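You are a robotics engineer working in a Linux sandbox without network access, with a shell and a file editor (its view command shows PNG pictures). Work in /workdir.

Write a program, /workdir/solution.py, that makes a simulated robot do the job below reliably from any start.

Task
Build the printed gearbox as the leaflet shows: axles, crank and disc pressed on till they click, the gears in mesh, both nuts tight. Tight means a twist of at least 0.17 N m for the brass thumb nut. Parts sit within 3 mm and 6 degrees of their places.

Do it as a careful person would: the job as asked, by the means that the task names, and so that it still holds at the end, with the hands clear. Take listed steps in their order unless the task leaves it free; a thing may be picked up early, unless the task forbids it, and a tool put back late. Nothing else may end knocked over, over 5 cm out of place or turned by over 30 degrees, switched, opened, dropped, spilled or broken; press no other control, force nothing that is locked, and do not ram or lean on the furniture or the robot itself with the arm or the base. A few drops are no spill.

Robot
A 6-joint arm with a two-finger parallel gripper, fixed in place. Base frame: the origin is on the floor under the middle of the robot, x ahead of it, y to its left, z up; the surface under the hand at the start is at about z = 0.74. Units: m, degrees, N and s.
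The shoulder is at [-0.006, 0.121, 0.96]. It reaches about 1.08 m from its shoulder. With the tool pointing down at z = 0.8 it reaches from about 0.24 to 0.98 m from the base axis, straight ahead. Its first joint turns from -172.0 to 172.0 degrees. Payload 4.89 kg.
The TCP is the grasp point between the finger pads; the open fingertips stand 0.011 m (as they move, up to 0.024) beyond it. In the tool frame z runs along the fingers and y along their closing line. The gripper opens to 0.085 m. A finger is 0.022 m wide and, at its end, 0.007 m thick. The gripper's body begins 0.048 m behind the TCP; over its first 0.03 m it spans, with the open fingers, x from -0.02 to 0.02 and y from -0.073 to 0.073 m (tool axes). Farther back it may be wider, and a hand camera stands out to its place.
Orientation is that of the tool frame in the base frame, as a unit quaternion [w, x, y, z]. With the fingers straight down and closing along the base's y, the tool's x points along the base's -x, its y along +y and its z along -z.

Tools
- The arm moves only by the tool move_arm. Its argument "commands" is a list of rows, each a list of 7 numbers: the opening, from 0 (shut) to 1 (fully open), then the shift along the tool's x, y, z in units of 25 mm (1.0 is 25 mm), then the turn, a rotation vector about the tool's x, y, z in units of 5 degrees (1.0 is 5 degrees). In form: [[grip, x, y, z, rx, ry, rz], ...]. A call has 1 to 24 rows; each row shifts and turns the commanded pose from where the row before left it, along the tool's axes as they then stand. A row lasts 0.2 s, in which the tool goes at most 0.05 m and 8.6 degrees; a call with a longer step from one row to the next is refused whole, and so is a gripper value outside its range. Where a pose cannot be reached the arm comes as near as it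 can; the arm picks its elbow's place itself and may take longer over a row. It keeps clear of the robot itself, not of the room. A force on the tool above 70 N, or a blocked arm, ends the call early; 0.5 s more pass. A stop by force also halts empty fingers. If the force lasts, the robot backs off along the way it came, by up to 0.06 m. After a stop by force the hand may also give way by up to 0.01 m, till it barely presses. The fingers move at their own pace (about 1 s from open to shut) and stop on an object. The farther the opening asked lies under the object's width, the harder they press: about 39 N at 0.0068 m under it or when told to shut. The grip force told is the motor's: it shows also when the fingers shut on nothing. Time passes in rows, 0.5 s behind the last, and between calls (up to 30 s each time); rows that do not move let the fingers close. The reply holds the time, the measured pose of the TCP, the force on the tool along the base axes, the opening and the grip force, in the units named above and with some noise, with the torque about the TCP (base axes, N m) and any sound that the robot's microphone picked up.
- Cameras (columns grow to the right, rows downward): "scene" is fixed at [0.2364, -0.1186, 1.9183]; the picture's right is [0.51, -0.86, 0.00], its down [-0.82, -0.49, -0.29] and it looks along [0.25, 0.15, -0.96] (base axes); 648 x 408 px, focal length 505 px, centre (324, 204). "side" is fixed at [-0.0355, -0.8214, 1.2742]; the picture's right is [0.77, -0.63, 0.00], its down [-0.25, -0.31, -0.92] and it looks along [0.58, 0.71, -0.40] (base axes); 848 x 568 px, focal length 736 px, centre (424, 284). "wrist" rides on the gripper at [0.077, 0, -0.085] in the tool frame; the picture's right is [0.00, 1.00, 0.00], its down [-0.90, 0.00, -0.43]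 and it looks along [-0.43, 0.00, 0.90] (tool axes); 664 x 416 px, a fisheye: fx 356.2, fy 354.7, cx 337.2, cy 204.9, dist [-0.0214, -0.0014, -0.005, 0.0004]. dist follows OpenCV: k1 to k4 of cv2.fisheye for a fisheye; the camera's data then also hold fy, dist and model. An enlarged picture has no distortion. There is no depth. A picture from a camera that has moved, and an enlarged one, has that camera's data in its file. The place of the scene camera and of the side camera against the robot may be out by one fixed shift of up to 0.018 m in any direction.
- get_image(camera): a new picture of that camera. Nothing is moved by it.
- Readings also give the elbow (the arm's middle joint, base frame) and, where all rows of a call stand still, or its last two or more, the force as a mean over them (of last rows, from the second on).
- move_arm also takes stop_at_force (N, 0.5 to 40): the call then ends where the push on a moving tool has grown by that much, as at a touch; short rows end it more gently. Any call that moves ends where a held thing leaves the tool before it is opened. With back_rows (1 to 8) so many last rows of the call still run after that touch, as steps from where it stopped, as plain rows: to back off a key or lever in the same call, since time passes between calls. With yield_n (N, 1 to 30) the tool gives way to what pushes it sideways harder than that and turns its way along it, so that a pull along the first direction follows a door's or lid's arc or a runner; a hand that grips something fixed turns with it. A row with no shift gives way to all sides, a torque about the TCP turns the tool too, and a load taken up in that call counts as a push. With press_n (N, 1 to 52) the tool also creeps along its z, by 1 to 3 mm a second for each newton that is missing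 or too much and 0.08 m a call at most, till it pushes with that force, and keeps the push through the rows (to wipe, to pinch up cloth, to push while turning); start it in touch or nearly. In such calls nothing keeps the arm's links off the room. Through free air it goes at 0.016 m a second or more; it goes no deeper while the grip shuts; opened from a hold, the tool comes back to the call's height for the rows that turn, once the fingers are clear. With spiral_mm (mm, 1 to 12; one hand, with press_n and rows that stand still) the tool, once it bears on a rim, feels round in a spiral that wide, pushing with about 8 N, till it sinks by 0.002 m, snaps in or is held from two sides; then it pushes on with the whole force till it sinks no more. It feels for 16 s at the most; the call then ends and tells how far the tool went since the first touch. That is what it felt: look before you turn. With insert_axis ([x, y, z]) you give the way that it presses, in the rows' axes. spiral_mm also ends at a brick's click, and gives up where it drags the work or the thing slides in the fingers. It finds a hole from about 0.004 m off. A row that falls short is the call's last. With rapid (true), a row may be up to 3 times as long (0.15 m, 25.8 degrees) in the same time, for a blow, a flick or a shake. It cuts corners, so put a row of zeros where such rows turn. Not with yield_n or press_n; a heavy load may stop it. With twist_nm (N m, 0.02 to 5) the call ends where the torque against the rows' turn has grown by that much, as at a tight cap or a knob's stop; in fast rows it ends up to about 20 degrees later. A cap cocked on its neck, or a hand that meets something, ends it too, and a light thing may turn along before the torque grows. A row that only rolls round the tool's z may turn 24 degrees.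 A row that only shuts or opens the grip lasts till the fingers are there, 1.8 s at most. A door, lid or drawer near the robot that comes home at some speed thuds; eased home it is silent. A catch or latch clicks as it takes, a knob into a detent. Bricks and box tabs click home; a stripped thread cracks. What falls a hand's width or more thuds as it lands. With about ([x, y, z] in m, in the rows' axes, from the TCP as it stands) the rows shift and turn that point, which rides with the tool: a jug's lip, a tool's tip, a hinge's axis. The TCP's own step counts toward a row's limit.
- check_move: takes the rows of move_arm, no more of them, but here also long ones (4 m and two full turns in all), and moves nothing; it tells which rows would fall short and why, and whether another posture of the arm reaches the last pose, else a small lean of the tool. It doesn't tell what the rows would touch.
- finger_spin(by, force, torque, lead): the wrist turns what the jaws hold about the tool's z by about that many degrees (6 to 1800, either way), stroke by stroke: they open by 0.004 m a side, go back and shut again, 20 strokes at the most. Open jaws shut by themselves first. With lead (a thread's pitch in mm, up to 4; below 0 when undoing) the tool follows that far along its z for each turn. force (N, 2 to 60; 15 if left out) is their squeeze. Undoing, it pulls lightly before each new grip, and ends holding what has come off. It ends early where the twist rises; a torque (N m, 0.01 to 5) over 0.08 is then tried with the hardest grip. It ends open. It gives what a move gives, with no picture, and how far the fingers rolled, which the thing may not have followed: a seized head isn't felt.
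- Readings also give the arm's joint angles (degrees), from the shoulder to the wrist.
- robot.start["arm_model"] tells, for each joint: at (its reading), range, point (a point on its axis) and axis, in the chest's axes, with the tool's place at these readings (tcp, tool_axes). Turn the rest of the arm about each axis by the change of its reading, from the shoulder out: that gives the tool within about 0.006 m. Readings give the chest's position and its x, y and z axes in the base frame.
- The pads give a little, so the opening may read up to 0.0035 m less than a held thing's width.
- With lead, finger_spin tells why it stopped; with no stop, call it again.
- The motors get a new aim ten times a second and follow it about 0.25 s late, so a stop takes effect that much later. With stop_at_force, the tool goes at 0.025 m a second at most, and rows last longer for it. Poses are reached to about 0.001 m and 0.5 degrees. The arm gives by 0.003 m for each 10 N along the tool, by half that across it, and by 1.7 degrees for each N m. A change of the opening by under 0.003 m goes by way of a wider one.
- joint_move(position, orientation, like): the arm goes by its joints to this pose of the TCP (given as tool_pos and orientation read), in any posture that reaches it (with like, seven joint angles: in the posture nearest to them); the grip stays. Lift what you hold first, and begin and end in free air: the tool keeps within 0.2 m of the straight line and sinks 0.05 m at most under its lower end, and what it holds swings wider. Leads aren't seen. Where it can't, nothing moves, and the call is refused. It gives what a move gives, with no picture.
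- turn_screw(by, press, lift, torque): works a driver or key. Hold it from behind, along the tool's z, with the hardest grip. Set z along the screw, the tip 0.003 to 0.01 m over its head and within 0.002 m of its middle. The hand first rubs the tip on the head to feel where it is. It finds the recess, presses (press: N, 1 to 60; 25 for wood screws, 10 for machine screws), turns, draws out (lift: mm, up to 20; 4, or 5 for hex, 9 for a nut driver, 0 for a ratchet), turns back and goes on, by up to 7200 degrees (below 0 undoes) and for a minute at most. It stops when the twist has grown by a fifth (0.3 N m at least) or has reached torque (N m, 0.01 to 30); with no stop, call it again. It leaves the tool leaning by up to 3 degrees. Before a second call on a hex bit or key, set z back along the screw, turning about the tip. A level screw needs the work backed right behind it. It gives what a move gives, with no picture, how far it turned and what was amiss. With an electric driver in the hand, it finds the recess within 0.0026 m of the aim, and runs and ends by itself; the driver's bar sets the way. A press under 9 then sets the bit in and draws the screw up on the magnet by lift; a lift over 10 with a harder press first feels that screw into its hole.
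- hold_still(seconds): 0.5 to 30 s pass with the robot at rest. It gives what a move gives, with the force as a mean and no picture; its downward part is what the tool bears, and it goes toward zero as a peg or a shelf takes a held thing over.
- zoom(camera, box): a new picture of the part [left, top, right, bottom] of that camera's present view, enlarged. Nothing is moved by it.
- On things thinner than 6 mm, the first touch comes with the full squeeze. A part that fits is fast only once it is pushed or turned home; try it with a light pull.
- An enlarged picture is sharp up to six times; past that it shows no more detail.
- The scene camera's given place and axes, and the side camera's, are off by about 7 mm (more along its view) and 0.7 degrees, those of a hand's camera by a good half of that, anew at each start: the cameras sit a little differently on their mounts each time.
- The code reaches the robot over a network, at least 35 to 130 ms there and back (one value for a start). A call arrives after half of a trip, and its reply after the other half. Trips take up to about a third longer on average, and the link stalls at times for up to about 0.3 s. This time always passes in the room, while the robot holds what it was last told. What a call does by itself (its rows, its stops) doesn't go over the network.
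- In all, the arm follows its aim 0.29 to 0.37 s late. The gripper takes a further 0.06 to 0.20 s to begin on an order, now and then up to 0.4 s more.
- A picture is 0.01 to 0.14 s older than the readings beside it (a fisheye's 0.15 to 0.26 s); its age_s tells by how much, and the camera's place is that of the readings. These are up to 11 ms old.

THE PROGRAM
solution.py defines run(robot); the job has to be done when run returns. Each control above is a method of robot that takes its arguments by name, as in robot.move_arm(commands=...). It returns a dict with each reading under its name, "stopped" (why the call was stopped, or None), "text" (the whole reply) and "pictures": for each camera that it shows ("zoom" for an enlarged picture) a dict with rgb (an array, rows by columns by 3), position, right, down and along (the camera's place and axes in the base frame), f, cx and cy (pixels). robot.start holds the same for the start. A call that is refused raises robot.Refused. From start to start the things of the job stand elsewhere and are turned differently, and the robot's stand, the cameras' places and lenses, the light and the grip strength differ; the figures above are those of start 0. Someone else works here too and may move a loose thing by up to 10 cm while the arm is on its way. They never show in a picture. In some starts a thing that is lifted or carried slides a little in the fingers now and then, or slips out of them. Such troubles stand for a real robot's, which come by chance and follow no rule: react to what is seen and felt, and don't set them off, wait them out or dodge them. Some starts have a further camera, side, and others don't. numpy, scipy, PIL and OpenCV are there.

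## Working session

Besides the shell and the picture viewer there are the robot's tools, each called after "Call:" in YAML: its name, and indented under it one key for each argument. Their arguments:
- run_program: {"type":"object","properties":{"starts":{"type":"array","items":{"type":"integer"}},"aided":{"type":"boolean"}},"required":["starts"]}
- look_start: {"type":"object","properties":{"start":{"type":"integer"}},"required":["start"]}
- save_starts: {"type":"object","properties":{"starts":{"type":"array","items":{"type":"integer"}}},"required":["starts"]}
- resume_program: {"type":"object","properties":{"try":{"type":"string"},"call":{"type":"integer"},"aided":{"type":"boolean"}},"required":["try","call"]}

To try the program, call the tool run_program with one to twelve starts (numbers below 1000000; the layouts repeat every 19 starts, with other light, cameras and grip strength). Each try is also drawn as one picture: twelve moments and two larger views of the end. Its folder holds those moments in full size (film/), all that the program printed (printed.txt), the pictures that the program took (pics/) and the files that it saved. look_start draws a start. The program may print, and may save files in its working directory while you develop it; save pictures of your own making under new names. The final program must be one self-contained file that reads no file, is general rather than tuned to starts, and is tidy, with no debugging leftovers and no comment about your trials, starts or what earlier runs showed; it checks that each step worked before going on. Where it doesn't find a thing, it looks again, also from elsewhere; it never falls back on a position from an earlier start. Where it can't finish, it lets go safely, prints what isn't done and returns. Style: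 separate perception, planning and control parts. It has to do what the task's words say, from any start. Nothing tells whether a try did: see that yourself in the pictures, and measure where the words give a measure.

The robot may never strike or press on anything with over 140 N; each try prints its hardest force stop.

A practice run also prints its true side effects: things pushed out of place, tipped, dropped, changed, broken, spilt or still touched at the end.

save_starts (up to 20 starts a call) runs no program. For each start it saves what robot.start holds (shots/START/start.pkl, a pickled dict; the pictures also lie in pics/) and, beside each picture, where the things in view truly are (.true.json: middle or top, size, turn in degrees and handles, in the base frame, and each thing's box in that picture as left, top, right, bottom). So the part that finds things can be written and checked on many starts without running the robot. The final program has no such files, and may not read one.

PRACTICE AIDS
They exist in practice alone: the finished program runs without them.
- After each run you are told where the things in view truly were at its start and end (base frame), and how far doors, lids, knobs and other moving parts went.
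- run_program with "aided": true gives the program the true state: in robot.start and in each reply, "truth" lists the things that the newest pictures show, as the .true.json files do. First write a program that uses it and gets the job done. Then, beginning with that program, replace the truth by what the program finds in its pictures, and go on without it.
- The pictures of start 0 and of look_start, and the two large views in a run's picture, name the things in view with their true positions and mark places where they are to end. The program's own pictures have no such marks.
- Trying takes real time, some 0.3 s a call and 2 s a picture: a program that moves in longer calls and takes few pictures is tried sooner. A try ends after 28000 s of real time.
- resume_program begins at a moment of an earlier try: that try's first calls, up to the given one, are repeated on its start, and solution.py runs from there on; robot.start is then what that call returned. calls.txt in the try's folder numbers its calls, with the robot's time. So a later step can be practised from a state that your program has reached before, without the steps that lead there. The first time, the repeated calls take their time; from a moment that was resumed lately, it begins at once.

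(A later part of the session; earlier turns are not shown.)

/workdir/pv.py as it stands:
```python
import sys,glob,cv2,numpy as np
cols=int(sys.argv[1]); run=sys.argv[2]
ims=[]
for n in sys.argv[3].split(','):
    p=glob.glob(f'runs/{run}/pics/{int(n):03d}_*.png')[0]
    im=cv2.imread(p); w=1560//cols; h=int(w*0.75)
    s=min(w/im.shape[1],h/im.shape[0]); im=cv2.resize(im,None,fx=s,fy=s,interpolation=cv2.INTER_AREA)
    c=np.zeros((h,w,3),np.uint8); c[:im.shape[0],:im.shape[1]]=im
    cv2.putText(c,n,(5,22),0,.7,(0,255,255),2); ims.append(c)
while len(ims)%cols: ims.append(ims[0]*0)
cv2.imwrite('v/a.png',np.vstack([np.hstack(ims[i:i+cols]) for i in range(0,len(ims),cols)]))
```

View /workdir/v/a.png

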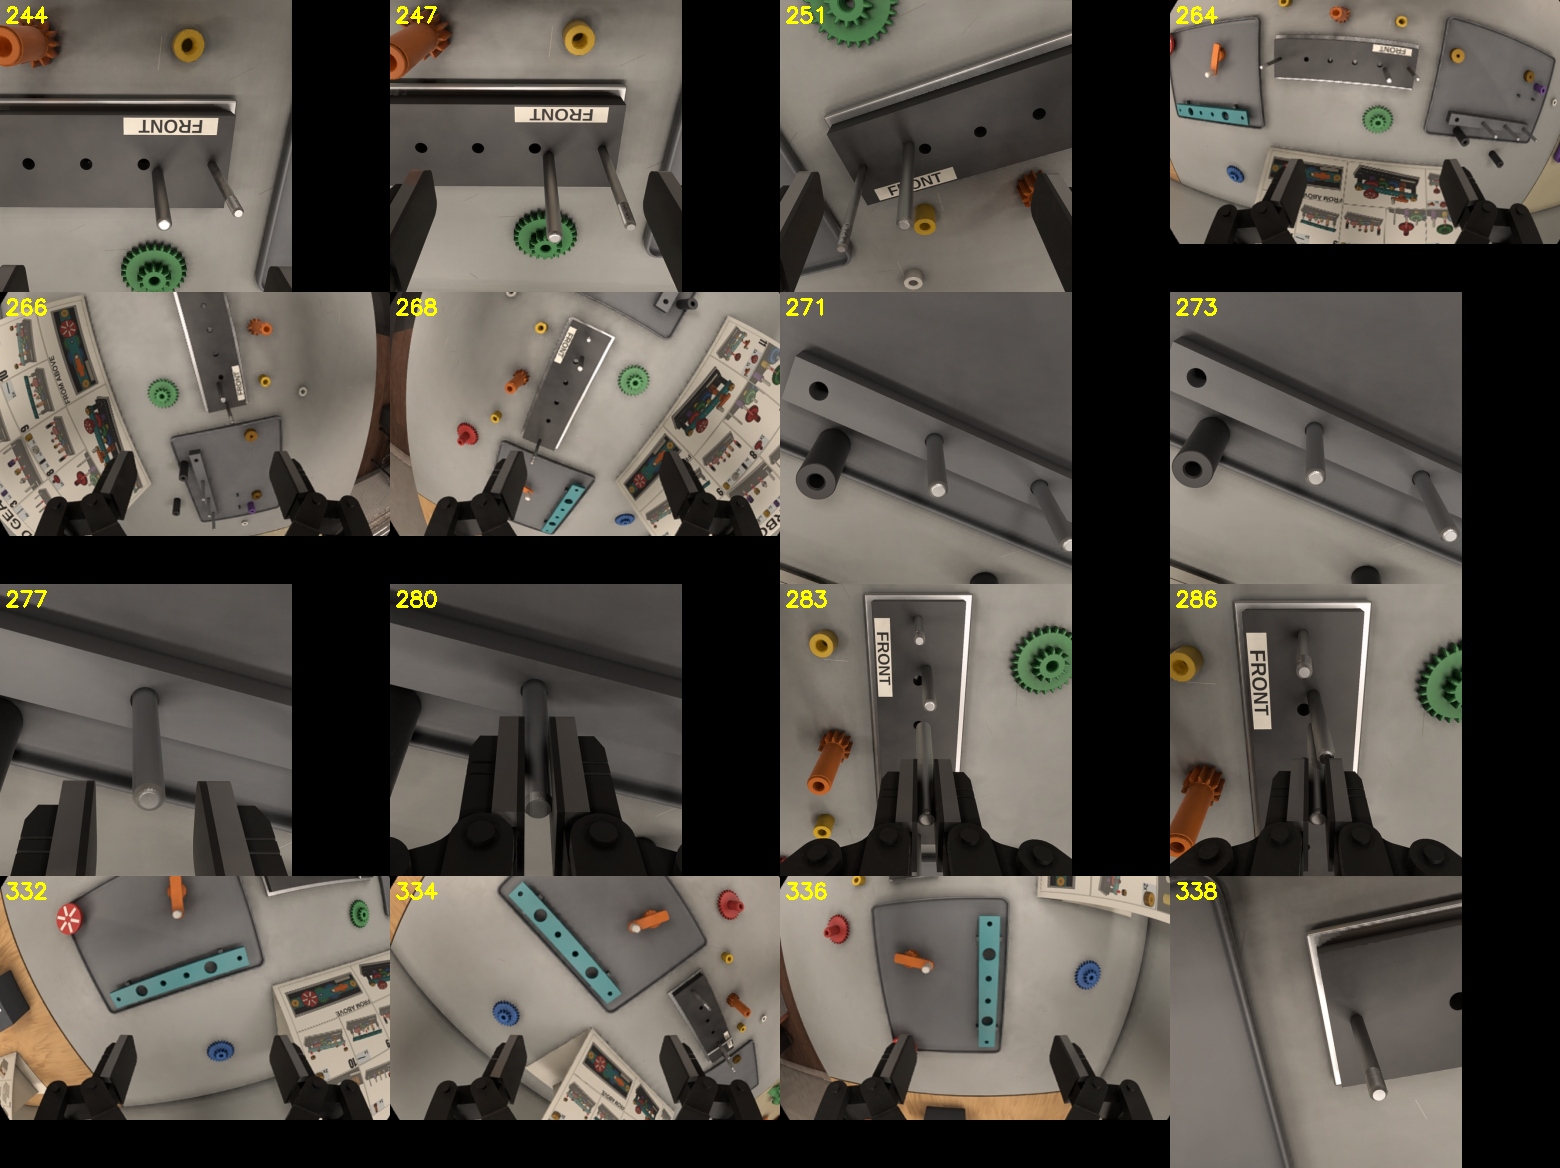

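```bash
cd /workdir && cat src/b_models.py src/c_view.py; sed -n '/^def fit_part/,/^def fit_anyhow/p' src/d_find.py
```

```text
# ======================================================================== the parts and the fixtures (mm)

def bore(radius, height):
    return [(cylinder(radius), height, 1), (cylinder(radius), 0, -1)]


def sleeve(name, colour, height, hole):
    return Model(name, colour, [cylinder(9, 0, height, bevels=(0.5, 0.5))], bore(hole, height), tips=(90,))


def double_gear(colour):
    faces = [(cylinder(9.7), 18, 1), (cylinder(23.4), 9, 1), (cylinder(23.4), 0, -1)]
    return Model(f"{colour} gear", colour, [Cog(26, 0, 9), Cog(12, 9, 18)], bore(4.3, 18) + faces, 180, (147, 180))


def gear_with_tube(name, colour, teeth, wheel, height, tip):
    solids = [Cog(teeth, 0, wheel), cylinder(8.9, wheel, height, bevels=(0, 0.9))]
    return Model(name, colour, solids, bore(4.2, height), 360 / teeth, (tip,))


PITCH, STUD, DECK = 38.8, 104.2, 22
AXLE_X = [(k - 1.5) * PITCH for k in range(4)]

BASE = Model("base", "black",
             [block(119, 39.5, 0, 8), block(116, 33, 8, DECK)]
             + [cylinder(3, DECK, 90, (x, 0), bevels=(0, 1)) for x in (-STUD, STUD)],
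             [(cylinder(4.2, centre=(x, 0)), DECK, 1) for x in AXLE_X] + [(block(30, 5.5, centre=(-75, -26)), DECK, 1)], 360)
AXLE = Model("axle", "steel", [cylinder(4, 0, 70, bevels=(1.4, 1.4))], bore(2.8, 70), tips=(90,))
SHORT = sleeve("short spacer", "white", 9, 4.4)
MEDIUM = sleeve("medium spacer", "yellow", 18, 4.4)
LONG = sleeve("long spacer", "purple", 27, 4.4)
PILLAR = sleeve("pillar", "black", 46, 3.5)
NUT = Model("thumb nut", "yellow", [cylinder(12.3, 0, 11.5)], bore(3.4, 11.5), tips=(90,))
PINION = gear_with_tube("pinion", "orange", 12, 18, 66, 96)
BLUE, GREEN = double_gear("blue"), double_gear("green")
RED = gear_with_tube("output gear", "red", 26, 9, 39, 122)
BAR = Model("bridge bar", "teal", [block(116, 15, 0, 8)],
            [(cylinder(radius, centre=(side * x, 0)), z, facing) for x, radius in ((STUD, 3.75), (58.2, 9.75), (19.4, 4.65))
             for side in (-1, 1) for z, facing in ((8, 1), (0, -1))], 180)
CRANK = Model("crank", "orange", [cylinder(13, 0, 15), block(28.4, 7.7, 15, 21, (4.8, 0)), cylinder(7.7, 15, 21, (33.2, 0)),
                                  cylinder(6, 21, 40, (33.2, 0), bevels=(0, 1.3))], [], 360)
DISC = Model("disc", "red", [cylinder(13, 0, 15), cylinder(26, 15, 24)], tips=(49, 180))
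REVERSIBLE = (AXLE, SHORT, MEDIUM, LONG, PILLAR, NUT, BAR)
TURNING = (PINION, BLUE, GREEN, RED, CRANK)
PARTS = (BAR, RED, DISC, PINION, CRANK, BLUE, GREEN, LONG, MEDIUM, NUT, SHORT, PILLAR, AXLE)


def tray(name, *fittings):
    rims = [block(2.5, 144, 6, 11, (x, 0)) for x in (-107, 107)] + [block(109.5, 2.5, 6, 11, (0, y)) for y in (-141.5, 141.5)]
    return Model(name, "grey", [block(109.5, 144, 0, 6), *rims, *fittings], period=360)


AXLE_TRAY = tray("axle tray", block(11, 105, 6, 21.5, (68, 0)), *(cylinder(3, 6, 18, (0, y)) for y in (50, 100)))
BAR_TRAY = tray("bar tray", *(block(20, 4, 6, 18, (85, y)) for y in (-81, 81)))
LEAFLET = Model("leaflet", "cream", [block(151, 213, -3, 0, (151, 0))], [(block(24, 74.5, centre=(46, -122.5)), 0, 1)], 360)
LEANING_BACK = frame(axes=rotation((0, -60, 0)))
BAR_REST = 12 * MM    # the height of the blocks on which the bar lies in its tray
RACK_PLACES = [(68, y, 6) for y in (-90, -30, 30, 90)]


# ======================================================================== the hand (mm, tool frame)

WIDEST = 85 * MM


def fingertip(gap):
    """How far beyond the TCP the fingertips stand at an opening."""
    link = 57.15 * MM
    return 24 * MM - link + np.sqrt(link ** 2 - (gap / 2 - 6 * MM) ** 2)


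@lru_cache(maxsize=None)
def hand_model(gap_mm):
    inner, tip = gap_mm / 2, fingertip(gap_mm * MM) / MM
    solids = [block(20, 45, -90, -62), cylinder(42, -190, -85)]
    for side in (-1, 1):
        for half_x, near, far, low, high in ((11, inner, inner + 7, tip - 38, tip),
                                             (8, inner + 7, inner + 13, tip - 38, tip - 6),
                                             (20, inner + 1, inner + 16, tip - 60, tip - 38),
                                             (14, inner + 16, inner + 32, tip - 60, tip - 43),
                                             (20, min(inner, inner / 2 + 4), max(inner + 32, 62), -95, tip - 58)):
            solids.append(block(half_x, (far - near) / 2, low, high, (0, side * (near + far) / 2)))
    return Model("hand", "black", solids)


HOUSING = Model("camera and its bracket", "black", [block(20, 20, -122, -78, (82, 0)), block(16, 8, -135, -105, (52, 0)),
                                                    block(14, 26, -135, -88, (-50, 0)), cylinder(46, -200, -150)])


# ======================================================================== perception

CAMERA_ON_TOOL = frame((0.0768, 0, -0.0844), axes=np.array([[0, -0.9026, -0.4305], [1, 0, 0], [0, -0.4305, 0.9026]]))
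TABLE = 0.74                                # its height, till the pictures tell it better
BENCH_TOP = ((-0.48, 0.33), (-0.33, 0.92))  # its extent along x and y of the bench frame
LIKELY, GOOD, SURE = 0.4, 0.6, 0.7          # grades of the match between a fit and the pictures
HUES = {"red": (-15, 11), "orange": (11, 32), "yellow": (32, 70), "green": (100, 160), "teal": (170, 202),
        "blue": (203, 240), "purple": (245, 300)}


def mount_error(numbers):
    return frame(numbers[:3], axes=rotation(numbers[3:]))


class View:
    """A picture with its camera; `blockers` are things that may hide what is looked for."""

    def __init__(self, picture, mount=np.eye(4)):
        self.rgb = picture["rgb"]
        left, _, right = np.linalg.svd(np.array([picture["right"], picture["down"], picture["along"]], float).T)
        self.stated = frame(picture["position"], axes=left @ right)
        self.focal = np.array([picture["f"], picture.get("fy", picture["f"])])
        self.centre = np.array([picture["cx"], picture["cy"]]) - 0.5
        self.fisheye = picture.get("dist")
        self.size = np.array(self.rgb.shape[1::-1])
        self.blockers = []
        self.contrasts = {}
        self.remount(mount)

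    def remount(self, mount):
        self.pose = self.stated @ mount
        self.eye = self.pose[:3, 3]

    def behind(self, things):
        """The same view with further blockers."""
        twin = copy(self)
        twin.blockers, twin.features = [*self.blockers, *things], self.features
        return twin

    def bend(self, angle):
        square, (first, second, third, fourth) = angle * angle, self.fisheye
        return angle * (1 + square * (first + square * (second + square * (third + square * fourth))))

    def project(self, points):
        local = (points - self.eye) @ self.pose[:3, :3]
        if self.fisheye is None:
            scale = 1 / np.maximum(local[..., 2], 1e-4)
        else:
            across = np.sqrt(local[..., 0] ** 2 + local[..., 1] ** 2) + 1e-9
            scale = self.bend(np.minimum(np.arctan2(across, local[..., 2]), 1.5)) / across
        return local[..., :2] * scale[..., None] * self.focal + self.centre

    def at_height(self, pixels, z):
        """Where the rays through the pixels meet the level z."""
        flat = (np.asarray(pixels, float) - self.centre) / self.focal
        if self.fisheye is not None:
            bent = length(flat)[..., None] + 1e-9
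            angles = np.linspace(0, 1.4, 200)
            flat = flat / bent * np.tan(np.interp(bent, self.bend(angles), angles))
        rays = np.concatenate([flat, np.ones_like(flat[..., :1])], -1) @ self.pose[:3, :3].T
        return self.eye + rays * (z - self.eye[2]) / np.minimum(rays[..., 2:], -1e-3)

    def pixel(self, point):
        """The length that one pixel covers at a point."""
        return length(point - self.eye) / self.focal[0]

    def shows(self, points):
        """Which of the points lie in the picture with no blocker before them."""
        pixels = self.project(points)
        shown = ((pixels > 3) & (pixels < self.size - 4)).all(-1)
        for blocker in self.blockers:
            if shown.any():
                shown[shown] = ~blocker.hides(points[shown], self.eye)
        return shown

    def balanced(self):
        """The picture with its colour cast taken out."""
        image = cv2.GaussianBlur(self.rgb.astype(np.float32), (0, 0), 0.8)
        some = image[::6, ::6].reshape(-1, 3) + 1
        grey = some[(some.min(1) > 0.78 * some.max(1)) & (some.min(1) > 35)]
        cast = np.median(grey / grey.mean(1, keepdims=True), axis=0) if len(grey) > 50 else np.ones(3)
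        return image / cast.astype(np.float32)

    @cached_property
    def features(self):
        """Brightness and two colour differences, all free of the exposure."""
        red, green, blue = cv2.split(self.balanced())
        level = (red + green + blue) / 3 + 20
        return cv2.merge([np.log(level), (red - green) / level, ((red + green) / 2 - blue) / level])

    @cached_property
    def colours(self):
        """A mask for each colour; what has no hue is told by how it stands out from the grey around it."""
        hue, saturation, value = cv2.split(cv2.cvtColor(self.balanced() / 255, cv2.COLOR_RGB2HSV))
        vivid = (saturation > 0.22) & (value > 0.1)
        masks = {name: vivid & ((hue - first) % 360 < last - first) for name, (first, last) in HUES.items()}
        level, shrink = self.features[..., 0], 180 / self.focal[0]
        around = cv2.medianBlur((cv2.resize(level, None, fx=shrink, fy=shrink) * 40).astype(np.uint8), 31)
        lighter = level - cv2.resize(around.astype(np.float32) / 40, level.shape[::-1])
        plain = {"white": (lighter > 0.08) | (self.rgb.min(2) > 245), "pale": lighter > -0.04, "black": lighter < -0.2,
                 "steel": abs(lighter) > 0.12}
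        return {**masks, **{name: mask & ~vivid for name, mask in plain.items()}}

    def patches(self, colour):
        """The pixels of each patch of a colour, both as it is and with its thin parts cut off."""
        found = []
        for width in (2, round(self.focal[0] / 50)):
            brush = cv2.getStructuringElement(cv2.MORPH_ELLIPSE, (width, width))
            mask = cv2.morphologyEx(self.colours[colour].astype(np.uint8), cv2.MORPH_OPEN, brush)
            _, labels, boxes, _ = cv2.connectedComponentsWithStats(mask)
            found += [np.argwhere(labels[top:top + high, left:left + wide] == label)[:, ::-1] + (left, top)
                      for label, (left, top, wide, high, area) in enumerate(boxes) if label and area >= 20]
        return found

    def sample(self, image, pixels):
        if not pixels.size:
            return np.zeros((*pixels.shape[:2], 3))
        return cv2.remap(image, pixels.astype(np.float32), None, cv2.INTER_LINEAR, borderMode=cv2.BORDER_REPLICATE)

    def contrast(self, level):
        """Edge strength (0 to 255) in eight directions, in a picture reduced by 2 ** level."""
        if level not in self.contrasts:
            image = self.features
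            for _ in range(level):
                image = cv2.pyrDown(image)
            across, down = cv2.Sobel(image, -1, 1, 0) / 4, cv2.Sobel(image, -1, 0, 1) / 4
            xx, xy, yy = (across * across).sum(2), (across * down).sum(2), (down * down).sum(2)
            strength = np.sqrt(xx + yy)
            strength *= 255 / (strength + 0.08)
            angle = np.arctan2(2 * xy, xx - yy)
            self.contrasts[level] = np.stack([(strength * np.maximum(np.cos(angle - k * np.pi / 4), 0)).astype(np.uint8)
                                              for k in range(8)])
        return self.contrasts[level]

    def edges(self, thing):
        """The edges of a thing that show: points, their pixels, normals in the picture and weights."""
        points, tangents, weights = thing.model.edges(apply(inverse(thing.pose), self.eye))
        points, tangents = apply(thing.pose, points), tangents @ thing.pose[:3, :3].T
        shown = self.shows(points) & ~thing.hides(points, self.eye)
        points, pixels = points[shown], self.project(points[shown])
        along = self.project(points + tangents[shown] * 1e-4) - pixels
        normals = along[:, ::-1] * [1, -1] / (length(along)[:, None] + 1e-12)
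        return points, pixels, normals, weights[shown]

    def nearest_edges(self, pixels, normals, reach):
        """For each pixel, the offset along its normal to the likeliest edge within reach, and its contrast."""
        steps = np.arange(-np.ceil(reach) - 1.5, np.ceil(reach) + 1.6, 0.5)
        profile = self.sample(self.features, pixels[:, None] + normals[:, None] * steps[:, None])
        slope = length(profile[:, 4:] - profile[:, :-4])
        before, peak, after = slope[:, :-2], slope[:, 1:-1], slope[:, 2:]
        steps = steps[3:-3]
        merit = np.where((peak >= before) & (peak >= after), peak, 0)
        best = (merit / (merit + 0.15) * np.exp(-0.7 * (steps / reach) ** 2)).argmax(1)
        pick = np.arange(len(best)), best
        curve = np.minimum(before[pick] - 2 * peak[pick] + after[pick], -1e-6)
        return steps[best] + 0.25 * np.clip((before[pick] - after[pick]) / curve, -2, 2), merit[pick]


def certainty(contrast):
    return np.clip((contrast - 0.015) / 0.05, 0, 1)


def sweep(views, thing, offsets, step, way=None):
    """How well the thing's edges (with `way`, those across that direction) meet the pictures' at each offset."""
    total, weight = np.zeros(len(offsets)), 1e-9
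    for view in views:
        points, pixels, normals, weights = view.edges(thing)
        if len(points) < 8:
            continue
        if way is not None:
            moves = view.project(points + way * 1e-4) - pixels
            weights = weights * ((moves * normals).sum(1) / length(moves)) ** 2
        some = np.unique(np.linspace(0, len(points) - 1, 80 if way is None else 240).astype(int))
        level = int(np.clip(np.round(np.log2(step / view.pixel(points[len(points) // 2]) / 1.2)), 0, 4))
        contrast = view.contrast(level)
        planes = np.round(np.arctan2(normals[some, 1], normals[some, 0]) * 8 / np.pi).astype(int) % 8
        where = np.round(view.project(points[some] + offsets[:, None]) / 2 ** level).astype(int)
        columns, rows = where[..., 0].clip(0, contrast.shape[2] - 1), where[..., 1].clip(0, contrast.shape[1] - 1)
        total += contrast[planes, rows, columns] @ weights[some] * len(points) / len(some) / 255
        weight += weights.sum()
    return total / weight


def grid(reach, step, axes=((1, 0, 0), (0, 1, 0))):
    """Offsets that fill a disc in the plane of two axes."""
    run = np.arange(-np.ceil(reach / step), np.ceil(reach / step) + 0.5) * step
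    flat = np.stack(np.meshgrid(run, run), -1).reshape(-1, 2)
    return flat[length(flat) <= reach + step / 2] @ np.array(axes, float)


def search(views, things, offsets, step):
    """The best of several trial poses, each shifted by all the offsets."""
    best = None
    for thing in things:
        scores = sweep(views, thing, offsets, step)
        if best is None or scores.max() > best.match:
            best = Thing(thing.model, shifted(thing.pose, offsets[scores.argmax()]), scores.max())
    return best


def slide(view, things, way, low, high):
    """The best of several trial poses, each moved along a line; staying put has the benefit of the doubt."""
    runs = np.arange(low, high, 0.4 * MM)
    scores = np.array([sweep([view], thing, runs[:, None] * way, 0.2 * MM, way) for thing in things])
    scores *= np.where(abs(runs) < MM, 1.25, 1)
    best, run = np.unravel_index(scores.argmax(), scores.shape)
    return Thing(things[best].model, shifted(things[best].pose, runs[run] * way), scores.max())


def refine(views, thing, freedom, reach=2 * MM, axes=np.eye(3)):
    """Fits a thing to the edges near it. `freedom` gives the expected shift (mm) and turn about `axes`."""
    scale = np.array(freedom, float) * np.r_[[MM] * 3, [np.pi / 180] * 3]
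    moved = np.zeros(6)
    for share in (1, 1, 0.6, 0.4, 0.25, 0.15, 0.15):
        rows, errors, weights, widths = [np.zeros((0, 6))], [[]], [[]], [[]]
        for view in views:
            points, pixels, normals, weight = view.edges(thing)
            if len(points) < 4:
                continue
            span = max(2.0, reach * share / view.pixel(thing.middle))
            offset, contrast = view.nearest_edges(pixels, normals, span)
            pull = np.stack([((view.project(points + axis * 1e-5) - pixels) * normals).sum(1) for axis in axes.T], 1) * 1e5
            rows.append(np.hstack([pull, np.cross((points - thing.middle) @ axes, pull)]) * scale)
            errors.append(offset)
            weights.append(weight * certainty(contrast) * 0.3)
            widths.append(np.full(len(offset), span / 2.5))
        rows, errors, weights, widths = map(np.concatenate, (rows, errors, weights, widths))
        step = np.zeros(6)
        for _ in range(4):
            trust = weights / (1 + ((errors - rows @ step) / widths) ** 2) / widths ** 2
            step = np.linalg.solve(rows.T @ (rows * trust[:, None]) + np.eye(6), rows.T @ (errors * trust) - moved)
        moved += step
        step *= scale
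        thing = thing.at(shifted(turned(thing.pose, axes @ np.degrees(step[3:]), thing.middle), axes @ step[:3]))
    thing.match = agreement(views, thing)
    return thing


def agreement(views, thing, slack=0.35 * MM):
    """The share of the thing's visible edges that the pictures show in their places."""
    met, total = 0.0, 3.0
    for view in views:
        _, pixels, normals, weights = view.edges(thing)
        if len(pixels):
            span = max(1.2, slack / view.pixel(thing.middle))
            offset, contrast = view.nearest_edges(pixels, normals, span)
            _, lengthwise = view.nearest_edges(pixels, normals[:, ::-1] * [1, -1], 0.5)
            met += (weights * certainty(contrast) * (abs(offset) <= span) * (contrast > lengthwise)).sum()
            total += weights.sum()
    return met / total


def calibrate(views, base):
    """The error of the camera's mount, and the base with its label at the right end, from pictures of it from many sides."""
    def assume(numbers):
        for view in views:
            view.remount(mount_error(numbers[4:]))
        return base.at(frame(numbers[:3], numbers[3]))

    def misses(numbers):
        pose = assume(numbers).pose
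        return np.concatenate([((view.project(apply(pose, points)) - pixels) * normals).sum(1) * weights
                               for view, (points, pixels, normals, weights) in zip(views, seen)]
                              + [numbers[4:7] / (5 * MM), numbers[7:] / 0.4])

    numbers = np.r_[base.position, base.yaw, np.zeros(6)]
    trials = [base.at(frame(base.position, base.yaw + turn)) for turn in (-1.5, 0, 1.5)]
    for stage, reach in enumerate((1.5, 2, 1.5, 1, 0.6, 0.6)):
        common, seen = assume(numbers), []
        for view in views:
            guess = common
            if stage == 0:
                guess = refine([view], search([view], trials, grid(12 * MM, MM), MM), (2, 2, 6, 0, 0, 1))
            points, pixels, normals, weights = view.edges(guess)
            offsets, contrast = view.nearest_edges(pixels, normals, max(2.0, reach * MM / view.pixel(guess.middle)))
            seen.append((apply(inverse(guess.pose), points), pixels + normals * offsets[:, None], normals,
                         (weights > 0.5) * certainty(contrast)))
        numbers = least_squares(misses, numbers, loss="cauchy", f_scale=0.6 * reach,
                                x_scale=[MM] * 3 + [0.1] + [MM] * 3 + [0.1] * 3).x
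    ends = [Thing(BASE, assume(numbers).pose @ frame(yaw=turn)) for turn in (0, 180)]
    for end in ends:
        end.match = agreement(views, end)
    return mount_error(numbers[4:]), max(ends, key=lambda end: end.match)
def fit_part(views, model, tip, point):
    """The best fit of a part that rests near a point."""
    toothed = isinstance(model.solids[0], Cog)
    step = 1.5 * MM if model.radius < 0.03 else 3 * MM
    if tip % 180 == 0 and (toothed or not model.period):
        yaws = (0, 3.5, 7, 10.5) if toothed else (0,)
    else:
        yaws = np.arange(0, 360, np.degrees(2.5 * step / max(model.radius, model.height / 2)))
    trials = [resting(model, tip, yaw, point) for yaw in yaws]
    part = search(views, trials, grid(10 * MM + model.radius / 4, step), step)
    freedom = (2, 2, 0, 0, 0, 5 if len(yaws) > 1 else 0)
    part = refine(views, part, freedom)
    if toothed and part.match > 0.25:
        part = refine(views, find_spin(views[:2], part), freedom, MM)
    if model is not AXLE or tip:
        part.match *= colouring(views, part)
    if model is SHORT and tip:    # it seldom stays on its rim, and any bright edge looks much like that
        part.match *= 0.7
    return part


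def unexplained(view, model):
    """For each pixel: 1 where the part's colour shows and no known part explains it, below 0 where it is missing."""
    merit = np.where(view.colours[model.colour], 1, -1).astype(np.float32)
    for thing in view.blockers:
        if thing.model in PARTS and (thing.middle - view.eye) @ view.pose[:3, 2] > 0.03:
            covered = silhouette(view, thing) > 0
            merit[covered] = 0 if thing.model.colour == model.colour else np.maximum(merit[covered], -0.3)
    return merit


def fit_freely(views, part):
    """A part fitted to the edges near it, free to shift and turn every way."""
    for reach in (3 * MM, 1.5 * MM):
        part = find_spin(views, part) if isinstance(part.model.solids[0], Cog) else part
        part = refine(views, part, (2, 2, 2, 6, 6, 6), reach)
    part.match *= colouring(views, part)
    return part


def fit_anyhow(views, model, point, floor):
```

```bash
cd /workdir && python pv.py 4 023_start79 326,328,341,343,345,347,354,356,358,360,363,391,393,396,399,402
```

```text
(no output)
```

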